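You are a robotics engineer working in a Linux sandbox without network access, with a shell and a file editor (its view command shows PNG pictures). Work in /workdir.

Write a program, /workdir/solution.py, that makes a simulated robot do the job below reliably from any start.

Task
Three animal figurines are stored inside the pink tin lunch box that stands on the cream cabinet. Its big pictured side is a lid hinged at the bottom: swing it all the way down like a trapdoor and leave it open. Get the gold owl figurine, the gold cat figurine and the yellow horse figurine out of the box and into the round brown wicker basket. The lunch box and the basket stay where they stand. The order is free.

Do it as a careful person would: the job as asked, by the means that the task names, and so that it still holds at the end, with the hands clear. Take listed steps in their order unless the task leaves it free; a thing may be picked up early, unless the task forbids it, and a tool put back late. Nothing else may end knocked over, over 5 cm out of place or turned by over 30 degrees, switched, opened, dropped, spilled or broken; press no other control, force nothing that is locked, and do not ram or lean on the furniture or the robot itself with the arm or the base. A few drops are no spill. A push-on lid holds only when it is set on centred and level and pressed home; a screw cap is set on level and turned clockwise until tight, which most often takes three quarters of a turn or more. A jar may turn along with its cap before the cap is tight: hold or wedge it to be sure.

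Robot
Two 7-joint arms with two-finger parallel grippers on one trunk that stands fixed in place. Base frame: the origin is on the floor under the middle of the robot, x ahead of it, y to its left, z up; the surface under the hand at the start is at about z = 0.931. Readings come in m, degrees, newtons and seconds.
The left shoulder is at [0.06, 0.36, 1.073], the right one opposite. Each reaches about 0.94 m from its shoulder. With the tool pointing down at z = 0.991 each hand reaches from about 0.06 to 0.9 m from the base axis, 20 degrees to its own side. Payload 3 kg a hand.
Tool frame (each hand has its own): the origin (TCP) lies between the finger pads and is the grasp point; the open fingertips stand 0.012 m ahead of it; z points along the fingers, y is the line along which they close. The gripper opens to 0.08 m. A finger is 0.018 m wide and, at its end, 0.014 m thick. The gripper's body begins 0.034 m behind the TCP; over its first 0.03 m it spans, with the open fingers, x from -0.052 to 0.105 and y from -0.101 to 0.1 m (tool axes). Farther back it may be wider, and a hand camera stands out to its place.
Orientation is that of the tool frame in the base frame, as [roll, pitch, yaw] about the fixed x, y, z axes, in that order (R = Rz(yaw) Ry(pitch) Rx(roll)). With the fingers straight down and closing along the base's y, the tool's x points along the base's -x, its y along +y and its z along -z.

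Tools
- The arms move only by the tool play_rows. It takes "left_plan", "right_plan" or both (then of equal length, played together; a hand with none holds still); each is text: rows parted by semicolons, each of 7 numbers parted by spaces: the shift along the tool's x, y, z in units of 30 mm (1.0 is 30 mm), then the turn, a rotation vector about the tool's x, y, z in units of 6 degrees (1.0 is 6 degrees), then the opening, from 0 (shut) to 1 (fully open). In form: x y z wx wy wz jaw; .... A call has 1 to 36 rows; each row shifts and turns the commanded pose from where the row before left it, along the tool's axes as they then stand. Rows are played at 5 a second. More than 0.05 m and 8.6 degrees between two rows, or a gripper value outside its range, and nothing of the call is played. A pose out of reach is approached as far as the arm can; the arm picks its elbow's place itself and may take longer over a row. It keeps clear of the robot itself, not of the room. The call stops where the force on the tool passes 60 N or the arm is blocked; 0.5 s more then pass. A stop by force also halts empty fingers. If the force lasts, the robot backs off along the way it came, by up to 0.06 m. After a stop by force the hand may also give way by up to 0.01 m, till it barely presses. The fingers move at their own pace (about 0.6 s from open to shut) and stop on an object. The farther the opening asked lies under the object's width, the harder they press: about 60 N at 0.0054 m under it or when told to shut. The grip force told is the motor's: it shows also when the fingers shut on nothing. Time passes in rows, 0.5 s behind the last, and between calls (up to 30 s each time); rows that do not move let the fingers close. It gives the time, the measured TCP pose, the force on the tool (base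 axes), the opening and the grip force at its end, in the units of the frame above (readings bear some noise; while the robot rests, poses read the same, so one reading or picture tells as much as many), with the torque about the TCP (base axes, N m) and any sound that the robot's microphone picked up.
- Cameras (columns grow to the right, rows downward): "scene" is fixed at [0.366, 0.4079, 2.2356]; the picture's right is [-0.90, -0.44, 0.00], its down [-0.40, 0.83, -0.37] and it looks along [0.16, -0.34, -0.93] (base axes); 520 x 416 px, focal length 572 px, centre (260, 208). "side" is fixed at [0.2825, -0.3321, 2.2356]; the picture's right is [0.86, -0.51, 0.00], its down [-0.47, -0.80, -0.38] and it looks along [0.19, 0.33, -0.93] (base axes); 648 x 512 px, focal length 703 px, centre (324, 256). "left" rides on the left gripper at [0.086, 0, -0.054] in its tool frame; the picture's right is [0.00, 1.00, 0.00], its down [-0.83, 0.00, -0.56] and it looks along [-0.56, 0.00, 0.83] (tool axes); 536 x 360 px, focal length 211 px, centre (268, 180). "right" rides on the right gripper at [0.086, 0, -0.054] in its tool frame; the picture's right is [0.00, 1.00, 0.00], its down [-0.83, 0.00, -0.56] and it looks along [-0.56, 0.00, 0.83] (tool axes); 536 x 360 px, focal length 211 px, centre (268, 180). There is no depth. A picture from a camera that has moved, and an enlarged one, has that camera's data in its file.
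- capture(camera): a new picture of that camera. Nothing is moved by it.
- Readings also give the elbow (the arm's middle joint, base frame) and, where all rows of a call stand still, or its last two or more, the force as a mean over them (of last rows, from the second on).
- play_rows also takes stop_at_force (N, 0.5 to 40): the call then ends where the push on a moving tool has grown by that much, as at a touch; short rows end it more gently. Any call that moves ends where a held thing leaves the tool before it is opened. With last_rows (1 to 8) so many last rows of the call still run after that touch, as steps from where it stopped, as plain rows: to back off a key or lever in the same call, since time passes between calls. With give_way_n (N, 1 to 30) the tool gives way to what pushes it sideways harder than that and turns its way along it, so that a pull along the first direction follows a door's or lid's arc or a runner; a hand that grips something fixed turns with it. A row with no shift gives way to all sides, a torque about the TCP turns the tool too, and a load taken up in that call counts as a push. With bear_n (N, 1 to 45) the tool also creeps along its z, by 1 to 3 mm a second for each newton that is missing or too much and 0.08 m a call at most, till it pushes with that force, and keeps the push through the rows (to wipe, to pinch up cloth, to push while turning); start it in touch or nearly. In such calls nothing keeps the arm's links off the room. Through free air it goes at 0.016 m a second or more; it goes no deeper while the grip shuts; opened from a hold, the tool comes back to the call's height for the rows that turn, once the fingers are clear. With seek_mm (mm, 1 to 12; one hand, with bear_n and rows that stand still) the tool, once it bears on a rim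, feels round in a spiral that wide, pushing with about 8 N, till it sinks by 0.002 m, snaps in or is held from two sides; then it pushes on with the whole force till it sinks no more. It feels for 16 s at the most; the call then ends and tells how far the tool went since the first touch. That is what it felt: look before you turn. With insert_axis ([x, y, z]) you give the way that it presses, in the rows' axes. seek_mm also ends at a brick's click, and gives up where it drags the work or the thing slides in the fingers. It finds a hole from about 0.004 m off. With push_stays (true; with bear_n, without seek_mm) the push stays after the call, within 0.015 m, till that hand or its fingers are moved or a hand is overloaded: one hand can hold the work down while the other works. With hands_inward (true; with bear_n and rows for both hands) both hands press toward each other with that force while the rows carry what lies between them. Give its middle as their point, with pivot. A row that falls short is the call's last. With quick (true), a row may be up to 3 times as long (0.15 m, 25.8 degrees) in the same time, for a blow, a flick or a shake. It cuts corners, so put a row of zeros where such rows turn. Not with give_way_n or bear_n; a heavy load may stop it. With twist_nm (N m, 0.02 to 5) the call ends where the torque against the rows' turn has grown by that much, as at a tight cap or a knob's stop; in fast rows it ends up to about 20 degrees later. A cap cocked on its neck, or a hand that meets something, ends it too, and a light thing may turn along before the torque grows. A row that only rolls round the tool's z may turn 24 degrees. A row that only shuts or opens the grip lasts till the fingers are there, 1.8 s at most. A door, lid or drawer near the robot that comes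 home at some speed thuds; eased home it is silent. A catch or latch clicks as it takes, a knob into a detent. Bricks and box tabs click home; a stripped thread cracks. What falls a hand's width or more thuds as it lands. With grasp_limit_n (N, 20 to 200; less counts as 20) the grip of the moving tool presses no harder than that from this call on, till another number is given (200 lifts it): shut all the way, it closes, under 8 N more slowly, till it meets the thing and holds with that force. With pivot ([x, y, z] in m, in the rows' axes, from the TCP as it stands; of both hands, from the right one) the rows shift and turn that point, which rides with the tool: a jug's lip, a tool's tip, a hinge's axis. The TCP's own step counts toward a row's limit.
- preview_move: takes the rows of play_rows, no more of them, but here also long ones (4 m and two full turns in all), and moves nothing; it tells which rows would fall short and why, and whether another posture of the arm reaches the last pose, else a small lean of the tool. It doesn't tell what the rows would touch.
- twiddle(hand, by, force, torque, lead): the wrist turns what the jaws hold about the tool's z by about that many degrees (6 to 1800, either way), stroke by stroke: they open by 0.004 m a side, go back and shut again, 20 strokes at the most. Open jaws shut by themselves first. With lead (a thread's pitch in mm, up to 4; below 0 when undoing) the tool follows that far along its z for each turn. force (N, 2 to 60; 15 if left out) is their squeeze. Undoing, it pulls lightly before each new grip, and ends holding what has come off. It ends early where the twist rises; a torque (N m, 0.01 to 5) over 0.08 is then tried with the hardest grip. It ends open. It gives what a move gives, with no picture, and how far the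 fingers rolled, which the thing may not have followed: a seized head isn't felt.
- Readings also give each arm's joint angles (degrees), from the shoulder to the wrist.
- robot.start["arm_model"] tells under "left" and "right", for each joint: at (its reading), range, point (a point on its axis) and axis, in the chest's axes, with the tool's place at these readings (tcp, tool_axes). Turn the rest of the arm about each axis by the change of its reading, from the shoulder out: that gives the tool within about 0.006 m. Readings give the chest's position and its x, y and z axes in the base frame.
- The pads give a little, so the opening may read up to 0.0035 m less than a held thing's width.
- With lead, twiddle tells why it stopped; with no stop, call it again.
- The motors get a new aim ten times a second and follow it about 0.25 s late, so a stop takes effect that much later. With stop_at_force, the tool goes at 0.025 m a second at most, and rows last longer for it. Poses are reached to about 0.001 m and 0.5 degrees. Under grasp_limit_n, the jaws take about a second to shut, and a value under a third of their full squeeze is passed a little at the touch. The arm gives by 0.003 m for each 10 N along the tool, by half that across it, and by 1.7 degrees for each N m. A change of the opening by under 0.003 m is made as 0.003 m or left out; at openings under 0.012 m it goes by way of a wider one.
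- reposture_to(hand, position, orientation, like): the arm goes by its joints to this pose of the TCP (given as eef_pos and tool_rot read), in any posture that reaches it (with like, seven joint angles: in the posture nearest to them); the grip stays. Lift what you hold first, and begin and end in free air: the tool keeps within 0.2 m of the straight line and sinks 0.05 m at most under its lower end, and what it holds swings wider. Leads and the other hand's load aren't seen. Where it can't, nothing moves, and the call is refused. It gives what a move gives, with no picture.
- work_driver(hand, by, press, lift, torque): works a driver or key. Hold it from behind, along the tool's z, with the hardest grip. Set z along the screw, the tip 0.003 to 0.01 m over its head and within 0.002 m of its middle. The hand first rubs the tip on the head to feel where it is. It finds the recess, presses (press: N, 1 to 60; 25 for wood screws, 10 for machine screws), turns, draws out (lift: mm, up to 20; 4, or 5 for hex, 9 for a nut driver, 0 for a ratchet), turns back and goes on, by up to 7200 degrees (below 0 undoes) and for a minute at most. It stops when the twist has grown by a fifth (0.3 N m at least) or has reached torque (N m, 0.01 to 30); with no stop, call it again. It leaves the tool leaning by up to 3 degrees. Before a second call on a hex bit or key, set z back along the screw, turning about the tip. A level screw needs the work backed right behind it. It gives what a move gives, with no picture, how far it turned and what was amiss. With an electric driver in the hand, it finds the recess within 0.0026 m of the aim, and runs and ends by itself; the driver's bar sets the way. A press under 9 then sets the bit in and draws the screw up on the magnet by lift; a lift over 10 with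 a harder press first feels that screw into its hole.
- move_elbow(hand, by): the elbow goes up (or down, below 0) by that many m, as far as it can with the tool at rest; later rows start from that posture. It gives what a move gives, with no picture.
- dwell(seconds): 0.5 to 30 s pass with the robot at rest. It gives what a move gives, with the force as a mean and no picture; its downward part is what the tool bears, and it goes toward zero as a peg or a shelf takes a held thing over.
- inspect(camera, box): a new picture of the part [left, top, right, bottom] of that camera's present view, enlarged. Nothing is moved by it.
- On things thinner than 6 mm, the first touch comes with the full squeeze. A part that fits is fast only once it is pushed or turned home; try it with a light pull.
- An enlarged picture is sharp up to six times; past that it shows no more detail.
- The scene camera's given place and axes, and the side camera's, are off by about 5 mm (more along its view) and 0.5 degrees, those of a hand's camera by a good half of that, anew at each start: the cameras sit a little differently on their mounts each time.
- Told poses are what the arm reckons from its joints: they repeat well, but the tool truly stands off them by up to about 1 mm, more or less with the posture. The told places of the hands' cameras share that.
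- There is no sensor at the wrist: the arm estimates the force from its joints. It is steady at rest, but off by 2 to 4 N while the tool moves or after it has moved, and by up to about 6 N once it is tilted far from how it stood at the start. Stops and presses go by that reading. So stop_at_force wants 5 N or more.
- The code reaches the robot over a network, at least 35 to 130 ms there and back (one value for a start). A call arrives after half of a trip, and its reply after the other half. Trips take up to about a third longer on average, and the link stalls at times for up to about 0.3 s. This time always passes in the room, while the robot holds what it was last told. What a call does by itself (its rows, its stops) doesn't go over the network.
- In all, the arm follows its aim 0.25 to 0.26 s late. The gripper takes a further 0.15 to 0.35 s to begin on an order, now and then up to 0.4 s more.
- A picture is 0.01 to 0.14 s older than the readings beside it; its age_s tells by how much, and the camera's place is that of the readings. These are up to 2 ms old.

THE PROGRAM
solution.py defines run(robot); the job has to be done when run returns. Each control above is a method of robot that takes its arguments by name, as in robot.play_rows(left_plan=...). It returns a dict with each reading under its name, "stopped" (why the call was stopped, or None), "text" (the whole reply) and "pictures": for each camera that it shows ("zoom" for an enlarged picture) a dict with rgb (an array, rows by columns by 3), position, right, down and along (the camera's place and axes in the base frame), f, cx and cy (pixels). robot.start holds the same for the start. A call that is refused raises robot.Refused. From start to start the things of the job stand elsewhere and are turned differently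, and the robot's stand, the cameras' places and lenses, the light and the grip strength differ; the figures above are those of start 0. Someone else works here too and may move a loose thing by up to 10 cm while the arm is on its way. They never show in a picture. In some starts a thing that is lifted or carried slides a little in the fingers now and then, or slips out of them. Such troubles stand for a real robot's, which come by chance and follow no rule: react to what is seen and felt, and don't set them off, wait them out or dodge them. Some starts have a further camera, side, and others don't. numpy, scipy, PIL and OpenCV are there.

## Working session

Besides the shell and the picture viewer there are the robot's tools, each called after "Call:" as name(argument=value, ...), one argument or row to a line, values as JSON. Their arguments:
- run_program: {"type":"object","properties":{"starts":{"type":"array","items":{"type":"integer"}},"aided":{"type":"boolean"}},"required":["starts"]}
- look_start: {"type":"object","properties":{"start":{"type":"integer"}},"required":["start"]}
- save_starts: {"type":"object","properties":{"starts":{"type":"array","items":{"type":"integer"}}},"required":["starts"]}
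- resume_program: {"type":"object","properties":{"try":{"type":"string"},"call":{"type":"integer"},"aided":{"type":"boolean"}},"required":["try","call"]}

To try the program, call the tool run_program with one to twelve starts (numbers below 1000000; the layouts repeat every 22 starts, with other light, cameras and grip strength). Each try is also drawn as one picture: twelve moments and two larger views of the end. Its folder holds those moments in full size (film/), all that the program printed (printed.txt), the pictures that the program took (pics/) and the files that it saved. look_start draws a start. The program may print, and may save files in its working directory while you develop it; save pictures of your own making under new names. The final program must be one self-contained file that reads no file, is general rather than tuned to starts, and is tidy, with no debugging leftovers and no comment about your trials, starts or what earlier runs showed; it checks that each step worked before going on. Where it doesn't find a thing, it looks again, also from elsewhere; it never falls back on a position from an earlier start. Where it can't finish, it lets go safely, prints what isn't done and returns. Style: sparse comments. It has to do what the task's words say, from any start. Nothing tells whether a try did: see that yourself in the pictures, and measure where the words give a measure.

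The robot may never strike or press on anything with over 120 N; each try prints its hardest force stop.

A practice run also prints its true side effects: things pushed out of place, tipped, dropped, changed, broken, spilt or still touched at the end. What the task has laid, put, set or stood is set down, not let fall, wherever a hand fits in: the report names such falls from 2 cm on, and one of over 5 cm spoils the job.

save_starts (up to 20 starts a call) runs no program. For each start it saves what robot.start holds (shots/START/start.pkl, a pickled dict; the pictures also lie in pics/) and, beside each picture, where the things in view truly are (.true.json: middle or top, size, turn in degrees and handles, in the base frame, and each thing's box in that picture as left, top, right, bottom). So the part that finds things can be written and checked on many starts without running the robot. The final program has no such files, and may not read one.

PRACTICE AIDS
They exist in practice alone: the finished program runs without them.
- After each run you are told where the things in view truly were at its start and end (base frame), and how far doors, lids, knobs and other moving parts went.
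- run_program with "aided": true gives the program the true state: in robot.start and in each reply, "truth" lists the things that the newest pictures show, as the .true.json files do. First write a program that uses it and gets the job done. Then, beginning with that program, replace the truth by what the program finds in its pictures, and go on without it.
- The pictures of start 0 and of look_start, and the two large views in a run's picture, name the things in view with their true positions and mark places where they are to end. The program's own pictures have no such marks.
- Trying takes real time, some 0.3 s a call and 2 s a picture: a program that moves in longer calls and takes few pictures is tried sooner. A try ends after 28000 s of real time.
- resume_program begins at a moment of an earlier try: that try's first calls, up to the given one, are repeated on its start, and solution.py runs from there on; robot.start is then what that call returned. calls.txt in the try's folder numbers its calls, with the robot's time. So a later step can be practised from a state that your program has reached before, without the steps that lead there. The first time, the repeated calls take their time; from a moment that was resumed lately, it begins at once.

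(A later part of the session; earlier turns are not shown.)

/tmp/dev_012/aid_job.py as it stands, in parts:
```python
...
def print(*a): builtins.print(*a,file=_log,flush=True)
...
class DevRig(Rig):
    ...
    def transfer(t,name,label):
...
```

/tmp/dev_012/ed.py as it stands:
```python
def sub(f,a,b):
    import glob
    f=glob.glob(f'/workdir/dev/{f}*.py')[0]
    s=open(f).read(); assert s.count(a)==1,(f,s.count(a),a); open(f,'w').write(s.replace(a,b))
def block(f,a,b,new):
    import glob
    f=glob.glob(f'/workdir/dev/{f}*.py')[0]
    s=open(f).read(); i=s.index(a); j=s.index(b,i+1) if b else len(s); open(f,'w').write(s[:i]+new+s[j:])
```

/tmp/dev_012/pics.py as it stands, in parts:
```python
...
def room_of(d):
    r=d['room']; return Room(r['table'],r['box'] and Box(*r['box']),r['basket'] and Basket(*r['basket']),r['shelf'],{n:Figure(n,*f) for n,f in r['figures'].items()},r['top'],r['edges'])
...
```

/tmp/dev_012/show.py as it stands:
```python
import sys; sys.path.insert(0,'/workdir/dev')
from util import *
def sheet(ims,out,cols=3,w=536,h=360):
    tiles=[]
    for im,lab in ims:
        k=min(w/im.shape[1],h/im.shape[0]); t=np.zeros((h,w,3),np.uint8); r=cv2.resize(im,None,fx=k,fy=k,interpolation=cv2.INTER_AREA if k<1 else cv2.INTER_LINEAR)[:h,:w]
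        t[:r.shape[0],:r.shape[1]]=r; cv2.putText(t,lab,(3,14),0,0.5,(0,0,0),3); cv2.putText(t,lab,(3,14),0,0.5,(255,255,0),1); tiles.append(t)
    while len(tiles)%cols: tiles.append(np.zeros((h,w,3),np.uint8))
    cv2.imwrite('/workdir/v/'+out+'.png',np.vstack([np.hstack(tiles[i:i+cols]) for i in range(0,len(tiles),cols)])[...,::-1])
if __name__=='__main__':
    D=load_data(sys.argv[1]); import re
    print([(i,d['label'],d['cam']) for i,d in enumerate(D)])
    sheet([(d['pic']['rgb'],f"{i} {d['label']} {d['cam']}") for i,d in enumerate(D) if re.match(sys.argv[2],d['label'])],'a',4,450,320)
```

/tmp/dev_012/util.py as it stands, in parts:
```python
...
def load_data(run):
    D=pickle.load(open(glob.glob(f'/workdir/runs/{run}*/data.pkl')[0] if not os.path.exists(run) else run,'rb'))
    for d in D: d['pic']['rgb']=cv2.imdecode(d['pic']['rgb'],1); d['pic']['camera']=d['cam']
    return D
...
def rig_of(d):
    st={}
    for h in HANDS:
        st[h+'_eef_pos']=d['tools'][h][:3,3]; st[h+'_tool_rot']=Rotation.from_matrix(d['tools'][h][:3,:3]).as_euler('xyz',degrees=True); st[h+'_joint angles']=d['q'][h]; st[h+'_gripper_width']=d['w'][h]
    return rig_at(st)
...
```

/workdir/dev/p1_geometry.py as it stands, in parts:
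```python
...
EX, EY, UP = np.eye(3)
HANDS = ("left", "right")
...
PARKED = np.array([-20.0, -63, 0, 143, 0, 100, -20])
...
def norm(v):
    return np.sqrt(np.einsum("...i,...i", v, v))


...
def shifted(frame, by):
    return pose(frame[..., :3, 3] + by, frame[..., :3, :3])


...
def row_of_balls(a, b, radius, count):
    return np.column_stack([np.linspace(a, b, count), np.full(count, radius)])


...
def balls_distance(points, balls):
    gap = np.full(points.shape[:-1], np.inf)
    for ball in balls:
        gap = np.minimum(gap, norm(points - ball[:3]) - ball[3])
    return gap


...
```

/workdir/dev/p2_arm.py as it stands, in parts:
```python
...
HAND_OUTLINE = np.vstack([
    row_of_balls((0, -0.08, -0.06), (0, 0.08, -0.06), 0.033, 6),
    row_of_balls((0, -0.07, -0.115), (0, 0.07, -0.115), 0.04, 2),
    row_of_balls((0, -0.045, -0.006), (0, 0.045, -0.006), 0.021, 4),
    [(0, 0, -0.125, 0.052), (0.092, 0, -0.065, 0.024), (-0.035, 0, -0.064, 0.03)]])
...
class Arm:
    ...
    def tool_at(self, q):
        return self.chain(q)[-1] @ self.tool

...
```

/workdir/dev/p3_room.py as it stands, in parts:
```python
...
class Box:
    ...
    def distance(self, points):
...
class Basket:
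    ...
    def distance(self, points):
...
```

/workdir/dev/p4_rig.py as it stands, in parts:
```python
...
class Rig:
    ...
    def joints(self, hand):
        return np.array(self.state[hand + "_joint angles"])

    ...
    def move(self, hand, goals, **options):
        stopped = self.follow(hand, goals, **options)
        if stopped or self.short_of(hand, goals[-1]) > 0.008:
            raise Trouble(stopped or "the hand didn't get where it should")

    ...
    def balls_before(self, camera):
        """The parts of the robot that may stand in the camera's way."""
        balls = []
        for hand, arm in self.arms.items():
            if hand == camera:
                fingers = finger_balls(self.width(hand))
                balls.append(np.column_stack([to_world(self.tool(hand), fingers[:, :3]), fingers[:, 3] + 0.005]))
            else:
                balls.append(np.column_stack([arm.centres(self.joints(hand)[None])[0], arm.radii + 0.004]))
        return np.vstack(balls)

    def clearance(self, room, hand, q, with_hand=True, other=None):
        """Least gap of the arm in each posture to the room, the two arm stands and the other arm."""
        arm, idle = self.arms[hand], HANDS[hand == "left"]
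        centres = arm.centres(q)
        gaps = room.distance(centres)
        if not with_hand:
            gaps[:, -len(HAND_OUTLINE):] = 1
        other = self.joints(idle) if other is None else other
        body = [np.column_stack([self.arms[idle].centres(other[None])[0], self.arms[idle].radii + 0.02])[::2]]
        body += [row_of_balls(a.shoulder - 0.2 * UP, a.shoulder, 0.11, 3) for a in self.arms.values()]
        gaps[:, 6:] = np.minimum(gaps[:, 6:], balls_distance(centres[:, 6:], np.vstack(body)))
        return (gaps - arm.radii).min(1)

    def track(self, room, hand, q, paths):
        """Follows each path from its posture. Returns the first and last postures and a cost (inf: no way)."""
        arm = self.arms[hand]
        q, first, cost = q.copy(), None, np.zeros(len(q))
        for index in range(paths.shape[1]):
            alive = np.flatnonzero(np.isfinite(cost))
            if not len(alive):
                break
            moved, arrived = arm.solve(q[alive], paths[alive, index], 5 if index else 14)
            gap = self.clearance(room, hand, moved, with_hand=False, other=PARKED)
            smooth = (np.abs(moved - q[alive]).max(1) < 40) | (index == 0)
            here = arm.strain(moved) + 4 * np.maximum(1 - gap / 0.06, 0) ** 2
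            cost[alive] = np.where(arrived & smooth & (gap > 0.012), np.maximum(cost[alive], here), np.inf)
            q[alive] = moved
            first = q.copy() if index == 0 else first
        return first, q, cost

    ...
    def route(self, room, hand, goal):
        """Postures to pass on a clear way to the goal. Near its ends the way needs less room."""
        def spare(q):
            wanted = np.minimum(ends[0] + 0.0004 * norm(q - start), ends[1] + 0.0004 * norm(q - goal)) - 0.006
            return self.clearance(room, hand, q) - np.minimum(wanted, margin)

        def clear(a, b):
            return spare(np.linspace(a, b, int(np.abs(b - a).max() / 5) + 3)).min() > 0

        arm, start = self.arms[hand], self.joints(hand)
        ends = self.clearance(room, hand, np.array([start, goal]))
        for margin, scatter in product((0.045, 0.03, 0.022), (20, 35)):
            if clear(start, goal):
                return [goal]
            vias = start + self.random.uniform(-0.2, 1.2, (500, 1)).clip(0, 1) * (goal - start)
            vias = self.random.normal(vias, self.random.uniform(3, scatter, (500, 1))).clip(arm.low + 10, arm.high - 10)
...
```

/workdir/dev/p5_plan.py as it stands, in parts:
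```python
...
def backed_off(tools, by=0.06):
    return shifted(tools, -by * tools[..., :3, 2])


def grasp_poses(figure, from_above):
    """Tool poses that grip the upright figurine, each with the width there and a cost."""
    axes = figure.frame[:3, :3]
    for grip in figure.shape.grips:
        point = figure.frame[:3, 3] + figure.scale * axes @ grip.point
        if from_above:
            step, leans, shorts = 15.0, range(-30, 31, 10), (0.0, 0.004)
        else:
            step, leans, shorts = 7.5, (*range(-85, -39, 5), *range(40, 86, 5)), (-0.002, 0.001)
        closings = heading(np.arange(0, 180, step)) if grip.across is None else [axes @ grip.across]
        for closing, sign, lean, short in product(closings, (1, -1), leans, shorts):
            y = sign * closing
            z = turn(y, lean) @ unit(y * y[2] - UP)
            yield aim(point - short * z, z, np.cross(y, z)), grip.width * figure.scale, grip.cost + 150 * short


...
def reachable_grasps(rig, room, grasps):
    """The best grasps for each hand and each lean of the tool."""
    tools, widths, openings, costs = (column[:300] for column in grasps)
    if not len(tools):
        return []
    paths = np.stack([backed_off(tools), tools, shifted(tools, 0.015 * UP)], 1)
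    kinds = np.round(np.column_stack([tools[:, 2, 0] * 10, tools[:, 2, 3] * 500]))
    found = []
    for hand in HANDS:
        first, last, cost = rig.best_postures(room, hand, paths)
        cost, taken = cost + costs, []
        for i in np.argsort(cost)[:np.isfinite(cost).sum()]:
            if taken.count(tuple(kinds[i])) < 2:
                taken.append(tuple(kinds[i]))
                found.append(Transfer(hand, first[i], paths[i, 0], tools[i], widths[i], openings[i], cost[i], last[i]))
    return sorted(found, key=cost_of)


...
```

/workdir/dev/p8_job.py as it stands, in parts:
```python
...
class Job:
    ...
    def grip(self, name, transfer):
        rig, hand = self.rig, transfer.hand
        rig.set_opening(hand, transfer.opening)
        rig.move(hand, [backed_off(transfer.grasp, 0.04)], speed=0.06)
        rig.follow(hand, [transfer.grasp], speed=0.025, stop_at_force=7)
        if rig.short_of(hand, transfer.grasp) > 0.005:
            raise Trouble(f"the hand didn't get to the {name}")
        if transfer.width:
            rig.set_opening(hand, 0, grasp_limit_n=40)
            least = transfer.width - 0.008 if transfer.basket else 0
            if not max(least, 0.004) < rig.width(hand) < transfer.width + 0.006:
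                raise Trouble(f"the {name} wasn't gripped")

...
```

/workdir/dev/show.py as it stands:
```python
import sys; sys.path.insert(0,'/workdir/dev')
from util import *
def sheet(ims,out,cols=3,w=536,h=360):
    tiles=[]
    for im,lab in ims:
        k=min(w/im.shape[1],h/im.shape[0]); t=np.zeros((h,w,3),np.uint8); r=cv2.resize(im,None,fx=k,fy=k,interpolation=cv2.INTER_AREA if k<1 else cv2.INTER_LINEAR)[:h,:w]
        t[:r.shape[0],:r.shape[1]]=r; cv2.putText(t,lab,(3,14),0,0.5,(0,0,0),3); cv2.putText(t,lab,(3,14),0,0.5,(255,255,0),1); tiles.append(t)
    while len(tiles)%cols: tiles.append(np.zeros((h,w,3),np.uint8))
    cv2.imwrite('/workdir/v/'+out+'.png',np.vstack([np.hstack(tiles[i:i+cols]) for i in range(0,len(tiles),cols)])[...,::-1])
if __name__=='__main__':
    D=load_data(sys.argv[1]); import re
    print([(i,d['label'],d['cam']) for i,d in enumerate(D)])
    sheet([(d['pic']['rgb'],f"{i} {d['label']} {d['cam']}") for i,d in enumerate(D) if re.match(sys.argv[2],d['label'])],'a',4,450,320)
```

```bash
cd /workdir && cat dev/p7*.py; cat dev/ed.py; cat build.sh; cat dev/harness.py
```

```text
# ---------------------------------------------------------------- keeping track of the room

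LID_ANGLES = (5, 8, 12, 16, 20, 88)
SURE, LIKELY = 0.45, 0.3


class Watch:
    """Finds the things of the job and keeps the room up to date."""

    def __init__(self, rig):
        self.rig = rig
        self.room = Room(ROUGH_TOP)
        self.lenses = rig.robot.start["pictures"]
        self.mount = np.linalg.inv(rig.tool("left")) @ camera_frame(self.lenses["left"])
        self.offsets = np.zeros((len(CAMERAS), 6))
        self.doubt = spread([0.004, 0.004, 0.008, 0.6, 0.6, 0.4] * 2, [0.0025, 0.0025, 0.008, 0.2, 0.2, 0.2] * 2)
        self.uncalibrated = set(HANDS)
        self.whites = {}
        self.missing = {}

    def look(self, camera, target=None, radius=None):
        """A new view; with a target, a hand camera's view of it, enlarged."""
        lens = self.lenses[camera]
        low, high = np.zeros(2), np.array(lens["rgb"].shape[1::-1])
        if target is not None:
            local = to_local(self.rig.tool(camera) @ self.mount, target)
            scale = lens["f"] / max(local[2], 0.02)
            middle = (lens["cx"], lens["cy"]) + scale * local[:2]
            low, high = np.clip(middle - scale * radius, 0, high - 60), np.clip(middle + scale * radius, 60, high)
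        picture = self.rig.call("inspect", camera=camera, box=[int(side) for side in (*low, *high)])["pictures"]["zoom"]
        if target is None and camera in self.uncalibrated and self.rig.opening[camera] == FULL_OPEN:
            self.calibrate(camera, picture)
        view = View(camera, picture, self.rig.balls_before(camera))
        view.frame = view.corrected(self.offsets[view.index])
        if self.whites.get(view.index) is None:
            top = lattice(pose(ROUGH_TOP * UP), np.arange(0.4, 0.85, 0.015), np.arange(-0.4, 0.3, 0.015))
            self.whites[view.index] = view.commonest_tone(top)
        if self.whites[view.index] is None:
            view.free[:] = 0
        else:
            view.tones -= self.whites[view.index]
        return view

    def with_cameras(self, thing, *sigmas):
        return Fit(thing, block_diag(spread(*sigmas), self.doubt), self.offsets)

    def calibrate(self, hand, picture):
        """Finds how the hand's camera sits on its mount, from where it sees the fingers."""
        fingers = self.with_cameras(Fingers(self.rig.tool(hand), self.rig.width(hand)), 0.0002)
        view = View(hand, picture, np.zeros((0, 4)))
        fit = best_fit(fingers, [view], Room(0), (0.005, 0.003, 0.002, 0.0015), 200, 0.94)
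        if fit.share > 0.85:
            self.offsets, self.doubt = fit.offsets, fit.covariance[1:, 1:]
            self.uncalibrated.remove(hand)

    def align(self, view):
        """Finds how a fixed camera sits on its mount, from where it sees the box."""
        prior = self.with_cameras(self.room.box, 0.001, 0.001, 0.001, 0.2, 0.003, 0.5)
        fit = best_fit(prior, [view], self.room, MEDIUM, 40, 0.9)
        if fit.share > 0.6 and fit.count > 25:
            self.offsets = fit.offsets
        view.frame = view.corrected(self.offsets[view.index])

    def take_box(self, fits, views, least):
        fit = max((fit for fit in fits if fit.thing.angle > 2.5), key=MERIT, default=None)
        if not fit or fit.share < least:
            raise Astray("the lunch box wasn't found")
        for view in views:
            view.frame = view.corrected(fit.offsets[view.index])
        self.room.move_box(fit.thing)
        return fit

    def find_box(self, views):
        bare = Room(self.room.table)
        guess = guess_box(views, self.room)
        rough = best_fit(Fit(guess, spread(0.02, 0.02, 0.007, 8, 0.01, 0.01)), views, bare, WIDE, 8).thing
        self.take_box([fit_edges(self.with_cameras(replace(rough, angle=angle), 0.03, 0.03, 0.01, 8, 0.03, 2),
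                                 views, bare, NARROW) for angle in LID_ANGLES], views, 0.4)

    def measure_box(self, close, views, least):
        box, fits = self.room.box, []
        for angle in sorted(LID_ANGLES, key=lambda angle: abs(angle - box.angle)):
            prior = self.with_cameras(replace(box, angle=angle), 0.015, 0.015, 0.007, 3, 0.02, 2)
            fits.append(best_fit(prior, close, self.room, MEDIUM, 10, 0.82))
            if fits[-1].share > 0.82 and fits[-1].thing.angle > 2.5:
                break
        self.offsets = self.take_box(fits, views, least).offsets

    def find_basket(self, views, least=0.45):
        fits = []
        for guess in guess_baskets(views, self.room):
            prior = Fit(guess, spread(0.02, 0.02, 0.003, 0.004))
            fits.append(best_fit(prior, views, self.room, (0.02, 0.012, 0.006, 0.004), 8, 0.75))
            if fits[-1].merit > 0.6:
                break
        fit = max(fits, key=MERIT)
        if fit.merit < least:
            raise Astray("the basket wasn't found")
        self.room.move_basket(fit.thing)

    def find_furniture(self, views):
        steep = [view for view in views if CAMERAS[view.index] in HANDS or view.frame[2, 2] < -0.75]
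        frame = shifted(self.room.box.frame, -Box.HINGE * UP)
        self.room.shelf, self.room.top, self.room.edges = find_shelf(steep, frame), frame, find_top(steep, frame)

    def survey(self):
        """Finds box, basket and furniture from afar, then measures the box from close by."""
        room, first_time = self.room, not (self.missing or self.room.figures)
        self.rig.settle()
        far = [self.look(camera) for camera in self.lenses]
        if first_time:
            room.box, room.table = None, ROUGH_TOP
        self.find_box(far)
        if first_time:
            self.find_furniture(far)
        self.find_basket(far, 0.25)
        wide, close = self.two_views(room.box.point(-0.03, 0, 0.1), 0.17, 50)
        try:
            self.measure_box(close, far + wide, 0.78)
        except Astray:
            self.find_box(wide)
            self.measure_box(close, far + wide, 0.65)
        for view in far:
            if CAMERAS[view.index] not in HANDS:
                self.align(view)
        self.find_basket(far + wide)
        if first_time:
            self.find_furniture(far)
            self.missing = {name: Figure(name, pose(room.box.point(0.03, 0, 0))) for name in SHAPES}

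    def two_views(self, target, radius, elevation):
        """Wide and enlarged views of the target from two sides."""
        hand, postures = plan_views(self.rig, self.room, self.mount, target, radius, elevation)
        wide, close = [], []
        for posture in postures:
            self.rig.bring(self.room, hand, posture)
            self.rig.settle()
            wide.append(self.look(hand))
            close.append(self.look(hand, target, radius))
        return wide, close

    def far_views(self):
        return [self.look(camera) for camera in self.lenses if camera not in HANDS]

    def track(self, thing, middle, play, views):
        """Fits a thing anew, with the fixed cameras' help if the views leave doubt. Returns the fit and the views."""
        fit = refit(thing, play, [view for view in views if norm(view.eye - middle) < 0.4], self.room)
        if fit.merit < 0.55:
            views = views + self.far_views()
            fit = refit(thing, play, views, self.room)
        return fit, views

    def check_box(self, views):
        room, play = self.room, spread(0.008, 0.005, 0.0005, 2, 0.001, 1)
        fit, views = self.track(room.box, room.box.point(0, 0, 0.08), play, views)
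        if fit.count < 25:
            return
        if fit.share < 0.7:
            swung = max((fit_edges(Fit(replace(room.box, angle=angle), play), views, room, NARROW)
                         for angle in range(8, 89, 8)), key=MERIT)
            fit = swung if swung.merit > fit.merit + 0.15 else fit
        if fit.share < 0.55:
            raise Astray("the lunch box isn't as expected")
        room.move_box(fit.thing)

    def check_basket(self, views):
        basket = self.room.basket
        fit, views = self.track(basket, basket.foot + basket.height * UP, spread(0.012, 0.012, 0.001, 0.001), views)
        if fit.share > 0.5:
            self.room.move_basket(fit.thing)
        elif fit.count > 25:
            self.find_basket(views)

    def check(self, views):
        self.check_box(views)
        self.check_basket(views)

    def glance(self, hand):
        self.rig.settle()
        return [self.look(hand)]

    def lose(self, name):
        self.missing[name] = self.room.figures.pop(name)

    def regain(self, figure):
        self.room.figures[figure.name] = figure
        del self.missing[figure.name]

    def compare(self, figure, views, play):
        maps = [clues(view, figure.name, self.room, figure.middle) for view in views]
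        return refine_figure(figure, views, maps, self.room, play)

    def examine(self, place, radius, hint=None):
        """Checks the figurines known at a place and looks for the missing ones. Returns the doubtful finds."""
        room, doubtful = self.room, []
        target, near = np.append(place[:2], room.table + 0.045), radius < 0.12
        try:
            wide, close = self.two_views(target, radius, 68 if room.basket.covers(place) else 25 if near else 50)
        except Stuck:
            return []
        self.check(wide)
        for name, figure in list(room.figures.items()):
            if norm(figure.middle - target) < radius and in_sight(figure, close, room):
                score, seen = self.compare(figure, close, 0.004)
                if score < LIKELY:
                    self.lose(name)
                elif near:
                    room.figures[name] = seen
        for name, last in sorted(self.missing.items()):
            score, figure = find_figure(hint if hint and hint.name == name else last, close, room, target, radius)
            if near and score > (LIKELY if room.basket.holds(last) and room.basket.holds(figure) else SURE):
                self.regain(figure)
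            elif score > LIKELY:
                doubtful.append((score, figure))
        return doubtful

    def search(self, name):
        """Looks for a missing figurine where it was last, then in the basket, in the box and all over the top."""
        room, last, doubtful = self.room, self.missing[name], []
        front, back, right = room.edges
        zones = lattice(room.top, np.linspace(front, back, 5)[1::2], np.linspace(right, 0.2, 5)[1::2]).reshape(-1, 3)
        places = [(room.box.point(0.02, 0, 0), 0.11), (room.basket.foot, 0.09)]
        places.sort(key=lambda place: norm(place[0] - last.middle))
        places.insert(int(room.box.holds(last) or room.basket.covers(last.middle)), (last.middle, 0.19))
        places += [(zone, 0.22) for zone in zones[np.argsort(norm(zones - last.middle))]]
        if room.basket.holds(last):
            # Unless it shows beside the basket, it lies hidden under the others.
            places, doubtful = places[:2], [(SURE, last)]
        for place, radius in places:
            for _, hint in self.examine(place, radius):
                if hint.name == name:
                    doubtful += [(score, figure) for score, figure in self.examine(hint.middle, 0.08, hint)
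                                 if figure.name == name and norm(figure.middle - hint.middle) < 0.015]
            if name in room.figures:
                return
        if not doubtful:
            raise Stuck(f"the {name} wasn't found")
        self.regain(max(doubtful, key=SCORE)[1])


def sub(f,a,b):
    import glob
    f=glob.glob(f'/workdir/dev/{f}*.py')[0]
    s=open(f).read(); assert s.count(a)==1,(f,s.count(a),a); open(f,'w').write(s.replace(a,b))
def block(f,a,b,new):
    import glob
    f=glob.glob(f'/workdir/dev/{f}*.py')[0]
    s=open(f).read(); i=s.index(a); j=s.index(b,i+1) if b else len(s); open(f,'w').write(s[:i]+new+s[j:])
#!/bin/bash
# ./build.sh [dev|<extra dev file>]
cd /workdir; cat dev/p[0-9]*.py > solution.py
if [ -n "$1" ]; then cat dev/aid_common.py dev/harness.py >> solution.py; [ "$1" != dev ] && cat dev/$1.py >> solution.py; fi
python -c "import ast;ast.parse(open('solution.py').read())" && wc -l solution.py

# ======== DEV HARNESS
import pickle,time,builtins,traceback,functools
_log=open("log.txt","w")
def log(*a): builtins.print(*a,file=_log,flush=True)
np.set_printoptions(precision=4, suppress=True, linewidth=200)
T={}; DATA=[]; JOB=[]; LABEL=['']; EVENTS=[]
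def absorb(rep):
    for t in rep.get('truth',[]):
        if 'figurine' in t['name'] and t['size'][2]>0.1: continue
        T[t['name']]=t
def _call(s,control,_old=Rig.call,**kw):
    try: rep=_old(s,control,**kw)
    except Trouble as e: log('   !!',e); EVENTS.append('refused'); raise
    absorb(rep); s.ncalls=getattr(s,'ncalls',0)+1
    if control in('play_rows','reposture_to'):
        h=kw.get('hand') or ('left' if 'left_plan' in kw else 'right')
        log('     #%d'%s.ncalls,control[:4],h[0],rep['clock'],rep[h+'_eef_pos'],'F',rep[h+'_ft_force'],'w',rep[h+'_gripper_width'],'q',s.joints(h).round().astype(int),
              'dq %d'%np.abs(s.joints(h)-kw['like']).max() if 'like' in kw else '',JOB and 'gap %.3f'%s.clearance(JOB[0].room,h,s.joints(h)[None],False)[0],(rep['stopped'] or '')[:75])
    return rep
Rig.call=_call
def _look(s,camera,target=None,radius=None,_old=Watch.look):
    v=_old(s,camera,target,radius); rig=s.rig; p=dict(rig.state['pictures']['zoom']); p['rgb']=cv2.imencode('.png',p['rgb'])[1]
    DATA.append(dict(label=LABEL[-1],cam=camera,pic=p,truth=dict(T),tools={h:rig.tool(h) for h in HANDS},q={h:rig.joints(h) for h in HANDS},w={h:rig.width(h) for h in HANDS},
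        offset=s.offsets[v.index].copy(),white=s.whites[v.index],room=dump_room(s.room)))
    log('     pic',len(DATA)-1,camera,'zoom' if radius else ''); return v
Watch.look=_look
def dump_room(r): return dict(table=r.table,box=r.box and (r.box.frame,r.box.scale,r.box.angle),basket=r.basket and (r.basket.foot,r.basket.radius,r.basket.height),shelf=r.shelf,top=r.top,edges=r.edges,figures={n:(f.frame,f.scale) for n,f in r.figures.items()})
def fig_err(f):
    t=T.get(f.name+' figurine')
    if not t: return '%s at %s up %.2f'%(f.name,f.middle.round(3),f.frame[2,2])
    if t['tilt']>10 or not f.upright: return '%s lying? est %s up %.2f true %s tilt %s'%(f.name,f.middle.round(3),f.frame[2,2],t['centre'],t['tilt'])
    g=true_fig(f.name,t); head=lambda f:to_world(f.frame,f.scale*np.array([f.shape.grips[0].point]))[0]
    return '%s err %s %.0fdeg'%(f.name,((head(f)-head(g))*1000).round(1),norm(twist(f.frame,g.frame)))
def errs():
    r=JOB[0].room; out=[]
    if r.box and 'lunch box lid' in T:
        t=true_box(T); b=r.box; out.append('box err %s true %s'%(np.r_[to_local(t.frame,b.frame[:3,3])*1000,twist(t.frame,b.frame)[2],(b.scale-t.scale)*100,b.angle-t.angle].round(1),t.frame[:2,3]))
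    elif r.box: out.append('box %s %.1f'%(r.box.frame[:3,3].round(4),r.box.angle))
    if r.basket and 'wicker basket' in T:
        t=T['wicker basket']; k=r.basket; out.append('basket err %s true %s'%((np.r_[k.foot[:2]-t['centre'][:2],k.foot[2]-t['foot_top_z'][0],k.radius-t['size'][0]/2,k.height-t['size'][2]]*1000).round(1),t['centre'][:2]))
    elif r.basket: out.append('basket %s'%r.basket.foot.round(4))
    return ' '.join(out)
def trace(owner,name,after=None,before=lambda *a:''):
    old=globals()[name] if owner is None else getattr(owner,name)
    def new(*a,**k):
        t0=time.process_time(); LABEL.append(name+' '+str(before(*a)))
        try: r=old(*a,**k)
        except Trouble as e:
            log(LABEL[-1],'TROUBLE',e)
            if not hasattr(e,'seen'): e.seen=1; EVENTS.append(f'#{JOB[0].rig.ncalls} {LABEL[-1]}: {str(e)[:70]}')
            raise
        finally: lab=LABEL.pop()
        log(lab,'%.1fs'%(time.process_time()-t0),after(r,*a) if after else ''); return r
    if owner is None: globals()[name]=new
    else: setattr(owner,name,new)
def tr(t,*a): return t and 'hand %s lean %.0f w %.4f open %.4f fall %.3f cost %.1f %s goal %s'%(t.hand,np.degrees(np.arccos(-t.grasp[2,2])),t.width,t.opening,t.fall,t.cost,'BASKET' if t.basket else 'LID',t.goal[:3,3].round(3))
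trace(None,'best_fit',lambda r,*a:'%s share %.2f n %d'%(type(r.thing).__name__,r.share,r.count))
trace(None,'plan_transfer',tr); trace(None,'plan_onward',tr); trace(None,'plan_lid',lambda r,*a:r[:2]); trace(None,'plan_views',lambda r,*a:r[0])
trace(None,'find_figure',lambda r,*a:'%.2f %s'%(r[0],fig_err(r[1])))
trace(Watch,'compare',lambda r,*a:'%.2f %s | prior %s'%(r[0],fig_err(r[1]),fig_err(a[1])))
trace(Watch,'take_box',lambda r,*a:'%.2f '%r.share+errs())
trace(None,'refit',lambda r,*a:'%s share %.2f n %d views %d'%(type(r.thing).__name__,r.share,r.count,len(a[2])))
for n in('find_basket','check_basket','survey'): trace(Watch,n,lambda r,*a:errs())
trace(Watch,'find_furniture',lambda r,s,*a:(s.room.shelf is not None and to_local(s.room.top,s.room.shelf[:3,3]).round(3),np.round(s.room.edges,3)))
trace(Watch,'examine',lambda r,*a:len(r),lambda s,p,r,*h:(p.round(3),r)); trace(Job,'open_lid')
for n in('line_up','grip','carry','let_go','confirm','advance'): trace(Job,n,None,lambda s,n,*a:n)
def _init(s,robot,_old=Job.__init__): _old(s,robot); JOB.append(s)
Job.__init__=_init
def run(robot,_old=run):
    absorb(robot.start)
    try: _old(robot)
    except BaseException: log(traceback.format_exc()); raise
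    finally:
        pickle.dump(DATA,open('data.pkl','wb')); builtins.print('events:',EVENTS,'cpu %.0f'%time.process_time())
```

```bash
cd /workdir && cat dev/t10.py; echo ------; cat dev/t17.py; echo ------; cat dev/t21.py; echo -----; cat dev/t2.py; echo ----; cat dev/summ.sh; ls runs | tail -30
```

```text
from util import *
from t8 import gdesc
import time
k=int(sys.argv[1]); name=sys.argv[2]; sgn=int(sys.argv[3])
rig=rig_at(load_start(k))
for h in HANDS: rig.state[h+'_joint angles']=PARKED
for x,y in eval(sys.argv[4]):
    room=true_room(load_truth(k)); room.box.angle=88.2; f=room.figures[name]
    p=room.box.point(x/1000,sgn*y/1000,0); p[2]=f.frame[2,3]; g=f.shifted(p-f.frame[:3,3]); room.figures={name:g}; t0=time.time()
    try:
        t=plan_transfer(rig,room,g,True); P=to_local(t.grasp,to_world(g.frame,g.scale*np.array([q.point for q in g.shape.grips]))); i=norm(P).argmin()
        r='%s c%.1f pinch %.1f w%.3f gap %.4f g%d %s '%(t.hand[0],t.cost,pinch(g,0,t.grasp[None])[3][0],t.width,room.without(g.name).clearance(t.grasp,np.vstack([PALM,finger_balls(t.opening)])),i,(P[i]*1000).round())+gdesc(t.grasp,room)
    except Trouble as e: r='NONE !!!!'
    print(k,name,x,sgn*y,'%.0fs'%(time.time()-t0),r,flush=True)
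------
from pics import *
import time
from scipy.sparse.csgraph import dijkstra
def route2(self, room, hand, goal):
        """Postures to pass on a clear way to the goal."""
        arm, start = self.arms[hand], self.joints(hand)
        ends = self.clearance(room, hand, np.array([start, goal]))

        def free(q, margin):
            wanted = np.minimum(ends[0] + 0.0004 * norm(q - start), ends[1] + 0.0004 * norm(q - goal)) - 0.006
            return self.clearance(room, hand, q) - np.minimum(wanted, margin)

        def clear(a, b, margin):
            return free(np.linspace(a, b, int(np.abs(b - a).max() / 6) + 3), margin).min() > 0

        for margin, scatter in product((0.045, 0.03, 0.022), (20, 35)):
            if clear(start, goal, margin):
                return [goal]
            vias = start + self.random.uniform(-0.2, 1.2, (500, 1)).clip(0, 1) * (goal - start)
            vias += self.random.normal(0, self.random.uniform(3, scatter, (500, 1)), vias.shape)
            vias = np.clip(vias, arm.low + 10, arm.high - 10)
            nodes = np.vstack([start, goal, vias[(free(vias, margin) > 0.008) & (vias[:, 3] > 45)][:120]])
            lengths = norm(nodes[:, None] - nodes) ** 2
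            for _ in range(80):
                onward, way = dijkstra(lengths, indices=1, return_predecessors=True)[1], [0]
                while onward[way[-1]] > 0:
                    way.append(onward[way[-1]])
                if way[-1] != 1:
                    break
                blocked = [(a, b) for a, b in zip(way, way[1:]) if not clear(nodes[a], nodes[b], margin)]
                if not blocked:
                    short = [0]
                    while short[-1] != 1:
                        short.append(next(b for b in way[::-1] if clear(nodes[short[-1]], nodes[b], margin)))
                    return list(nodes[short[1:]])
                for a, b in blocked:
                    lengths[a, b] = lengths[b, a] = 0
        raise Trouble("no clear way for the arm")
def trial(rig,room,hand,goal,f):
    t=time.time()
    try:
        r=f(rig,room,hand,goal); way=[rig.joints(hand),*r]; Q=np.vstack([np.linspace(a,b,30) for a,b in zip(way,way[1:])]); P=rig.arms[hand].tool_at(Q)[:,:3,3]
        return len(r),sum(norm(a-b) for a,b in zip(way,way[1:]))/norm(way[0]-goal),norm(np.diff(P,axis=0)).sum(),time.time()-t
    except Trouble as e: return 0,np.nan,np.nan,time.time()-t
R=[]
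for run in sys.argv[1:]:
    D=load_data(run)
    for d,e in zip(D,D[1:]):
        for hand in HANDS:
            if np.abs(d['q'][hand]-e['q'][hand]).max()>25 and e['label'][:5] in('line_','exami') and e['room']['box']:
                room=room_of(e); rig=rig_of(d); o=HANDS[hand=='left']
                if e['cam']==hand: rig.state[o+'_joint angles']=e['q'][o]
                a,b=(trial(rig,room,hand,e['q'][hand],f) for f in (Rig.route,route2))
                if a[0]!=1 or b[0]!=1: R.append(a+b)
R=np.array(R); print(R.round(2)); print(len(R),np.nanmean(R,0),(R[:,[0,4]]==0).sum(0))
------
from pics import *
run,i,name=sys.argv[1].split(':'); d=load_data(run)[int(i)]; room=room_of(d); rig=rig_of(d); f=room.figures[name]
print(to_local(room.box.frame,f.frame[:3,3]),f.scale,room.box.scale,list(room.figures))
def desc(t): z=room.box.frame[:3,:3].T@t[:3,2]; y=room.box.frame[:3,:3].T@t[:3,1]; return 'lean %.0f yaw %.0f roll %.0f cam%s tcp %s'%(np.degrees(np.arccos(-z[2])),np.degrees(np.arctan2(z[1],z[0])),np.degrees(np.arcsin(y[2])),'up' if t[2,0]>0 else 'dn',(1000*to_local(f.frame,t[:3,3])).round())
for G in (plain_grasps(room,f,False),bred_grasps(room,f,partial(pinch,f,0),rig.random)):
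    print(len(G[0]))
    for k in range(min(6,len(G[0]))): print('  ',desc(G[0][k]),'w %.4f o %.4f c %.1f'%(G[1][k],G[2][k],G[3][k]))
    R=reachable_grasps(rig,room,G)
    for t in R[:6]: print(' R',t.hand,desc(t.grasp),'w %.4f c %.1f'%(t.width,t.cost),t.posture.round())
    t=plan_to_lid(rig,room,f,R); print(' P',t and (desc(t.grasp),t.cost))
-----
from util import *
import time
def desc(t,room,f):
    if t is None: return 'NONE !!!!!!!!'
    z=room.box.frame[:3,:3].T@t.grasp[:3,:3]; P=to_local(t.grasp,to_world(f.frame,f.scale*np.array([g.point for g in f.shape.grips]))); g=norm(P).argmin()
    return '%s c%.1f t%.0f y%.0f g%d%+.0f palm%.0f play%.0f fall%.0f'%(t.hand[0],t.cost,np.degrees(np.arccos(-z[2,2]))*np.sign(z[2,0]),np.degrees(np.arctan(-z[0,1]/z[1,1])),g,P[g,2]*1000,room.without(f.name).clearance(t.grasp,PALM)*1000,(t.opening-t.width)*500,t.fall*1000)
for k in eval(sys.argv[1]):
    rig=rig_at(load_start(k)); room=true_room(load_truth(k)); room.box.angle=88.2; s=f'{k}'
    for h in HANDS: rig.state[h+'_joint angles']=PARKED
    for n in SHAPES:
        s+=' || '+n[0]
        for _ in range(2):
            f=room.figures[n]
            try: t=plan_transfer(rig,room,f,False)
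            except Trouble: s+=' NONE!!!'; del room.figures[n]; break
            s+=' '+(desc(t,room,f) if not t.basket else '| c%.1f f%.0f'%(t.cost,t.fall*1000))
            room.figures[n]=replace(f,frame=t.goal@np.linalg.inv(t.grasp)@f.frame)
    print(s.replace(' fall0',''),flush=True)
----
#!/bin/bash
for d in "$@"; do echo "== $d"; grep -v '^     \|^let_go [a-z]* [0-9]\|^grip [a-z]* [0-9]\|^line_up [a-z]* [0-9]\|^confirm\|^carry [a-z]* [0-9]\|^advance\|^best_fit\|^refit\|^plan_views\|^take_box\|^find_basket\|^find_furn\|^check\|^open_lid  [0-9]' $d/log.txt | cut -c1-170; done
016_start60
016_start61
016_start65
016_start66
016_start67
016_start68
016_start69
016_start70
017_start71
017_start72
017_start73
017_start74
017_start75
017_start76
017_start77
017_start78
017_start79
017_start80
017_start81
017_start82
018_start83
018_start84
018_start85
018_start86
018_start87
018_start88
018_start89
018_start90
018_start91
018_start92
```

```bash
cd /workdir && mkdir -p bak && cp dev/p*.py bak/ && cat > /tmp/e.py <<'EOF'
import sys; sys.path.insert(0,'/workdir/dev')
from ed import *
block('p4','    def clearance(self, room, hand, q','    def track(','''    def gaps(self, room, hand, centres, other=None):
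        """Gap of each of the arm's balls to the room, the two arm stands and the other arm."""
        idle = HANDS[hand == "left"]
        other = self.joints(idle) if other is None else other
        body = [np.column_stack([self.arms[idle].centres(other), self.arms[idle].radii + 0.02])[::2]]
        body += [row_of_balls(arm.shoulder - 0.2 * UP, arm.shoulder, 0.11, 3) for arm in self.arms.values()]
        gaps = room.distance(centres)
        gaps[:, 6:] = np.minimum(gaps[:, 6:], balls_distance(centres[:, 6:], np.vstack(body)))
        return gaps - self.arms[hand].radii

''')
sub('p4','''            gap = self.clearance(room, hand, moved, with_hand=False, other=PARKED)
''','''            gap = self.gaps(room, hand, arm.centres(moved), PARKED)[:, :-len(HAND_OUTLINE)].min(1)
''')
block('p4','        def spare(q):','        for margin, scatter in','''        def spare(q):
            centres = arm.centres(q)
            wanted = (tight + 0.15 * norm(centres[:, None] - ends)).min(1) - 0.004
            return (self.gaps(room, hand, centres) - np.minimum(wanted, margin)).min(1)

        def clear(a, b):
            sweep = 4 * norm(np.diff(arm.centres(np.linspace(a, b, 5)), axis=0)).max()
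            return all(spare(np.linspace(a, b, int(sweep / step) + 3)).min() > 0 for step in (0.1, 0.02))

        arm, start = self.arms[hand], self.joints(hand)
        ends = arm.centres(np.array([start, goal]))
        tight = self.gaps(room, hand, ends).min(1, keepdims=True)
''')
sub('p4','arm.centres(self.joints(hand)[None])[0], arm.radii + 0.004','arm.centres(self.joints(hand)), arm.radii + 0.004')
sub('harness',"s.clearance(JOB[0].room,h,s.joints(h)[None],False)[0]","s.gaps(JOB[0].room,h,s.arms[h].centres(s.joints(h)[None]))[0,:-len(HAND_OUTLINE)].min()")
sub('p5','''def grasp_poses(figure''','''def stand_offs(room, tools):
    """For each grasp, the nearest pose behind it at which the open hand is in free air."""
    ladder = np.stack([shifted(backed_off(tools, 0.06 + by), by / 3 * UP) for by in (0, 0.02, 0.04, 0.06, 0.09)], 1)
    return ladder[range(len(tools)), np.minimum(room.clearance(ladder, HAND_OUTLINE), 0.02).argmax(1)]


def grasp_poses(figure''')
sub('p5','np.stack([backed_off(tools), tools, shifted(tools, 0.015 * UP)], 1)','np.stack([stand_offs(room, tools), backed_off(tools), tools, shifted(tools, 0.015 * UP)], 1)')
sub('p8','rig.move(hand, [backed_off(transfer.grasp, 0.04)], speed=0.06)','rig.move(hand, [backed_off(transfer.grasp), backed_off(transfer.grasp, 0.04)], speed=0.06)')
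EOF
python /tmp/e.py; grep -n "\.clearance(" dev/p[0-9]*.py | grep -i "rig\|self" ; cat dev/util.py | head -60; cat dev/pics.py; cat dev/offs.py
```

```text
import json,glob,pickle,sys,os
sys.path.insert(0,'/workdir')
import numpy as np,cv2
from mont import mont
np.set_printoptions(precision=4, suppress=True, linewidth=200)
for f in sorted(glob.glob('/workdir/dev/p[0-9]*.py')): exec(compile(open(f).read(),f,'exec'))
exec(open('/workdir/dev/aid_common.py').read())
def load_truth(s):
    T={};B=[]
    for k in (s%22,s%22+22):
        for f in glob.glob(f'/workdir/shots/{k}/pics/*.true.json'):
            for t in json.load(open(f))['things']:
                T[t['name']]=t
    return T
def load_start(s): return pickle.load(open(f'/workdir/shots/{s}/start.pkl','rb'))
def load_pic(f):
    f=f.replace('.png','').replace('.json','')
    c={k:np.array(v) if isinstance(v,list) else v for k,v in json.load(open(f+'.json')).items()}
    c['rgb']=cv2.imread(f+'.png')[...,::-1].copy(); return c
def proj(c,P):
    d=np.asarray(P)-c['position']; z=d@c['along']
    return np.stack([c['cx']+c['f']*(d@c['right'])/z,c['cy']+c['f']*(d@c['down'])/z],-1)-0.5
SPH=unit(np.random.default_rng(0).normal(size=(400,3)))
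def draw_fig(im,c,fig,k=1,col=(0,255,0)):
    sh=fig.shape
    ring=heading(np.arange(0,360,15.))*sh.foot_radius
    for P in [np.vstack([ring,ring+sh.foot_height*UP])]+[m+(SPH*s)@turn(EY,p).T for m,s,p in sh.parts]:
        u=(proj(c,to_world(fig.frame,P*fig.scale))+0.5)*k-0.5
        cv2.polylines(im,[cv2.convexHull((u*16).astype(np.int32))],True,col,1,cv2.LINE_AA,4)
def load_data(run):
    D=pickle.load(open(glob.glob(f'/workdir/runs/{run}*/data.pkl')[0] if not os.path.exists(run) else run,'rb'))
    for d in D: d['pic']['rgb']=cv2.imdecode(d['pic']['rgb'],1); d['pic']['camera']=d['cam']
    return D
class FakeRobot:
    Refused=ValueError
    def __init__(s,start): s.start=start
_RIG=[]
def rig_at(start):
    if not _RIG: _RIG.append(Rig(FakeRobot(load_start(0))))
    _RIG[0].state=dict(start); return _RIG[0]
def rig_of(d):
    st={}
    for h in HANDS:
        st[h+'_eef_pos']=d['tools'][h][:3,3]; st[h+'_tool_rot']=Rotation.from_matrix(d['tools'][h][:3,:3]).as_euler('xyz',degrees=True); st[h+'_joint angles']=d['q'][h]; st[h+'_gripper_width']=d['w'][h]
    return rig_at(st)
def overlay(rgb,view,things,room,k=1):
    im=cv2.resize((rgb*(0.55+0.45*view.free[...,None])).astype(np.uint8),None,fx=k,fy=k,interpolation=cv2.INTER_CUBIC)
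    for t in things:
        s=t.outline(view.eye)[0][visible_strokes(t,view,room.with_thing(t)),0]
        for u in (view.project(s)+0.5)*k-0.5: cv2.circle(im,tuple((u*16).astype(int)),16,(0,255,255),-1,cv2.LINE_AA,4)
    return im
def box_err(b,t): return np.r_[to_local(t.frame,b.frame[:3,3])*1000,twist(t.frame,b.frame)[2],(b.scale-t.scale)*100,b.angle-t.angle].round(1)
import re
CAM=[0.004,0.004,0.008,0.35,0.35,0.35]*2+[0.002,0.002,0.004,0.2,0.2,0.2]*2
RUNS=['006_start3']+[f'007_start{s}' for s in (44,49,51,52,56,62,63)]
def calibrated(run):
    "data with d['view'] white-balanced and calibrated against the true box"
    D=load_data(run); white={}
    for d in D:
        v=d['view']=View(d['cam'],d['pic'],rig_of(d).balls_before(d['cam']))
import sys; sys.path.insert(0,'/workdir/dev')
from show import *
def room_of(d):
    r=d['room']; return Room(r['table'],r['box'] and Box(*r['box']),r['basket'] and Basket(*r['basket']),r['shelf'],{n:Figure(n,*f) for n,f in r['figures'].items()},r['top'],r['edges'])
def view_of(d):
    v=View(d['cam'],d['pic'],rig_of(d).balls_before(d['cam'])); v.frame=v.corrected(d['offset'])
    if d['white'] is not None: v.tones-=d['white']
    return v
if __name__=='__main__':
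    L=[]
    for a in sys.argv[1:]:
        run,idx=a.split(':'); D=load_data(run)
        for i in map(int,idx.split(',')):
            d=D[i]; r=room_of(d); L.append((overlay(d['pic']['rgb'],view_of(d),[t for t in (r.box,r.basket,*r.figures.values()) if t],r),f"{run[-3:]} {i} {d['label'][:24]}"))
    sheet(L,'a',3 if len(L)!=4 else 2)
import re,glob,numpy as np
R={}
for f in sorted(glob.glob('/workdir/runs/01[6-9]_*/log.txt')+glob.glob('/workdir/runs/02*/log.txt')):
    L=open(f).read().split('\n'); kind=''
    for a,b in zip(L,L[1:]):
        if a.startswith('plan_transfer'): kind='LID' if 'LID' in a else 'BAS'
        if a.startswith('compare') and b.startswith('line_up') and 'lying' not in a and float(a.split()[2])>.3 and 'err' in a:
            e=[np.array(x.split(),float) for x in re.findall(r'err \[([^\]]*)\]',a)]
            if abs(e[0]).max()<20: R.setdefault((a.split()[3],kind),[]).append(np.r_[e[0],e[1],np.linalg.norm(e[0]-e[1])])
for k,v in sorted(R.items()): v=np.array(v); print(k,len(v),v.mean(0).round(1),v.std(0).round(1),np.sort(v[:,6])[-4:].round(1))
```

```bash
cd /workdir/dev && cat > t17.py <<'EOF'
from pics import *
import time
def trial(rig,room,hand,goal):
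    t=time.time()
    try:
        r=rig.route(room,hand,goal); t=time.time()-t; way=[rig.joints(hand),*r]; Q=np.vstack([np.linspace(a,b,100) for a,b in zip(way,way[1:])]); P=rig.arms[hand].tool_at(Q)[:,:3,3]
        g=rig.gaps(room,hand,rig.arms[hand].centres(Q)).min(1)
        return len(r),sum(norm(a-b) for a,b in zip(way,way[1:]))/norm(way[0]-goal),norm(np.diff(P,axis=0)).sum(),t,min(g[0],g[-1]),g.min()
    except Trouble as e: return 0,np.nan,np.nan,time.time()-t,rig.gaps(room,hand,rig.arms[hand].centres(np.array([rig.joints(hand),goal]))).min(),np.nan
R=[];n=0
for run in sys.argv[1:]:
    D=load_data(run)
    for d,e in zip(D,D[1:]):
        for hand in HANDS:
            if np.abs(d['q'][hand]-e['q'][hand]).max()>25 and e['label'][:5] in('line_','exami') and e['room']['box']:
                room=room_of(e); rig=rig_of(d); o=HANDS[hand=='left']
                if e['cam']==hand: rig.state[o+'_joint angles']=e['q'][o]
                a=trial(rig,room,hand,e['q'][hand]); n+=1
                if a[0]!=1: R.append(a)
R=np.array(R); print(R[(R[:,0]!=2)|(R[:,3]>1.5)].round(3)); print(n,len(R),np.nanmean(R,0),(R[:,0]==0).sum(0))
EOF
export OMP_NUM_THREADS=1; (timeout 550 python t17.py 018_start83 018_start84 018_start85 018_start86 018_start87 > /tmp/a.txt 2>&1 & timeout 550 python t17.py 018_start88 018_start89 018_start90 018_start91 018_start92 > /tmp/b.txt 2>&1 & wait); cat /tmp/a.txt /tmp/b.txt; cat t16.py
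```

```text
[[ 3.     1.152  0.799  0.217  0.023  0.022]
 [ 3.     1.04   0.733  0.085  0.06   0.045]
 [ 3.     1.121  0.715  0.092 -0.002 -0.002]
 [ 2.     1.242  1.079  3.205  0.005  0.005]
 [ 3.     1.452  1.094  5.351  0.01   0.01 ]
 [ 3.     1.124  0.404  0.393  0.01   0.01 ]
 [ 3.     1.108  0.55   0.088  0.003  0.003]
 [ 3.     1.262  0.472  0.762  0.01   0.01 ]
 [ 3.     1.357  0.288  0.56   0.007  0.007]
 [ 3.     1.455  0.189  1.091  0.007  0.007]
 [ 4.     1.076  0.459  0.07   0.008  0.008]
 [ 3.     1.068  0.259  0.102  0.026  0.026]
 [ 3.     1.479  0.56   0.442  0.016  0.016]
 [ 3.     1.171  0.531  9.947  0.014  0.014]
 [ 4.     1.09   0.533  0.085  0.024  0.024]
 [ 3.     1.06   0.602  0.074  0.014  0.014]
 [ 3.     1.043  0.487  0.076  0.013  0.013]
 [ 4.     1.293  1.011  0.664  0.011  0.011]
 [ 3.     1.133  0.69   0.168  0.057  0.054]
 [ 4.     1.08   0.436  0.133  0.019  0.019]
 [ 3.     1.166  1.031  0.376  0.015  0.015]]
92 51 [2.4706 1.1058 0.4333 0.5329 0.0263 0.0259] 0
[[4.    1.1   0.321 0.052 0.04  0.04 ]
 [3.    1.044 0.716 0.086 0.055 0.048]
 [5.    1.431 1.168 1.663 0.014 0.014]
 [3.    1.063 0.399 0.068 0.025 0.025]
 [3.    1.165 1.21  1.297 0.011 0.011]
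 [3.    1.109 0.592 0.071 0.055 0.055]
 [3.    1.055 0.991 0.097 0.001 0.001]
 [3.    1.103 0.499 0.093 0.014 0.014]
 [3.    1.098 0.625 0.062 0.014 0.014]
 [3.    1.255 0.512 1.224 0.053 0.048]
 [4.    1.204 0.829 0.469 0.023 0.023]
 [3.    1.044 0.155 0.044 0.04  0.038]
 [3.    1.121 0.861 0.387 0.058 0.047]
 [2.    1.064 0.843 1.861 0.016 0.016]
 [4.    1.222 1.071 0.281 0.003 0.003]]
91 43 [2.4419 1.0799 0.5351 0.2414 0.0333 0.0319] 0
from pics import *
import time
D=load_data('017_start79'); d=D[72]; room=room_of(d); room.figures=room_of(D[73]).figures; rig=rig_of(d)
goal=D[73]['q']['left']; print(rig.joints('left'),goal,rig.clearance(room,'left',np.array([rig.joints('left'),goal])))
for k in range(12):
    t=time.time()
    try: r=rig.route(room,'left',goal); way=[rig.joints('left'),*r]; print(len(r),'%.0f'%sum(norm(a-b) for a,b in zip(way,way[1:])),'%.1fs'%(time.time()-t))
    except Trouble as e: print(e,'%.1fs'%(time.time()-t))
```

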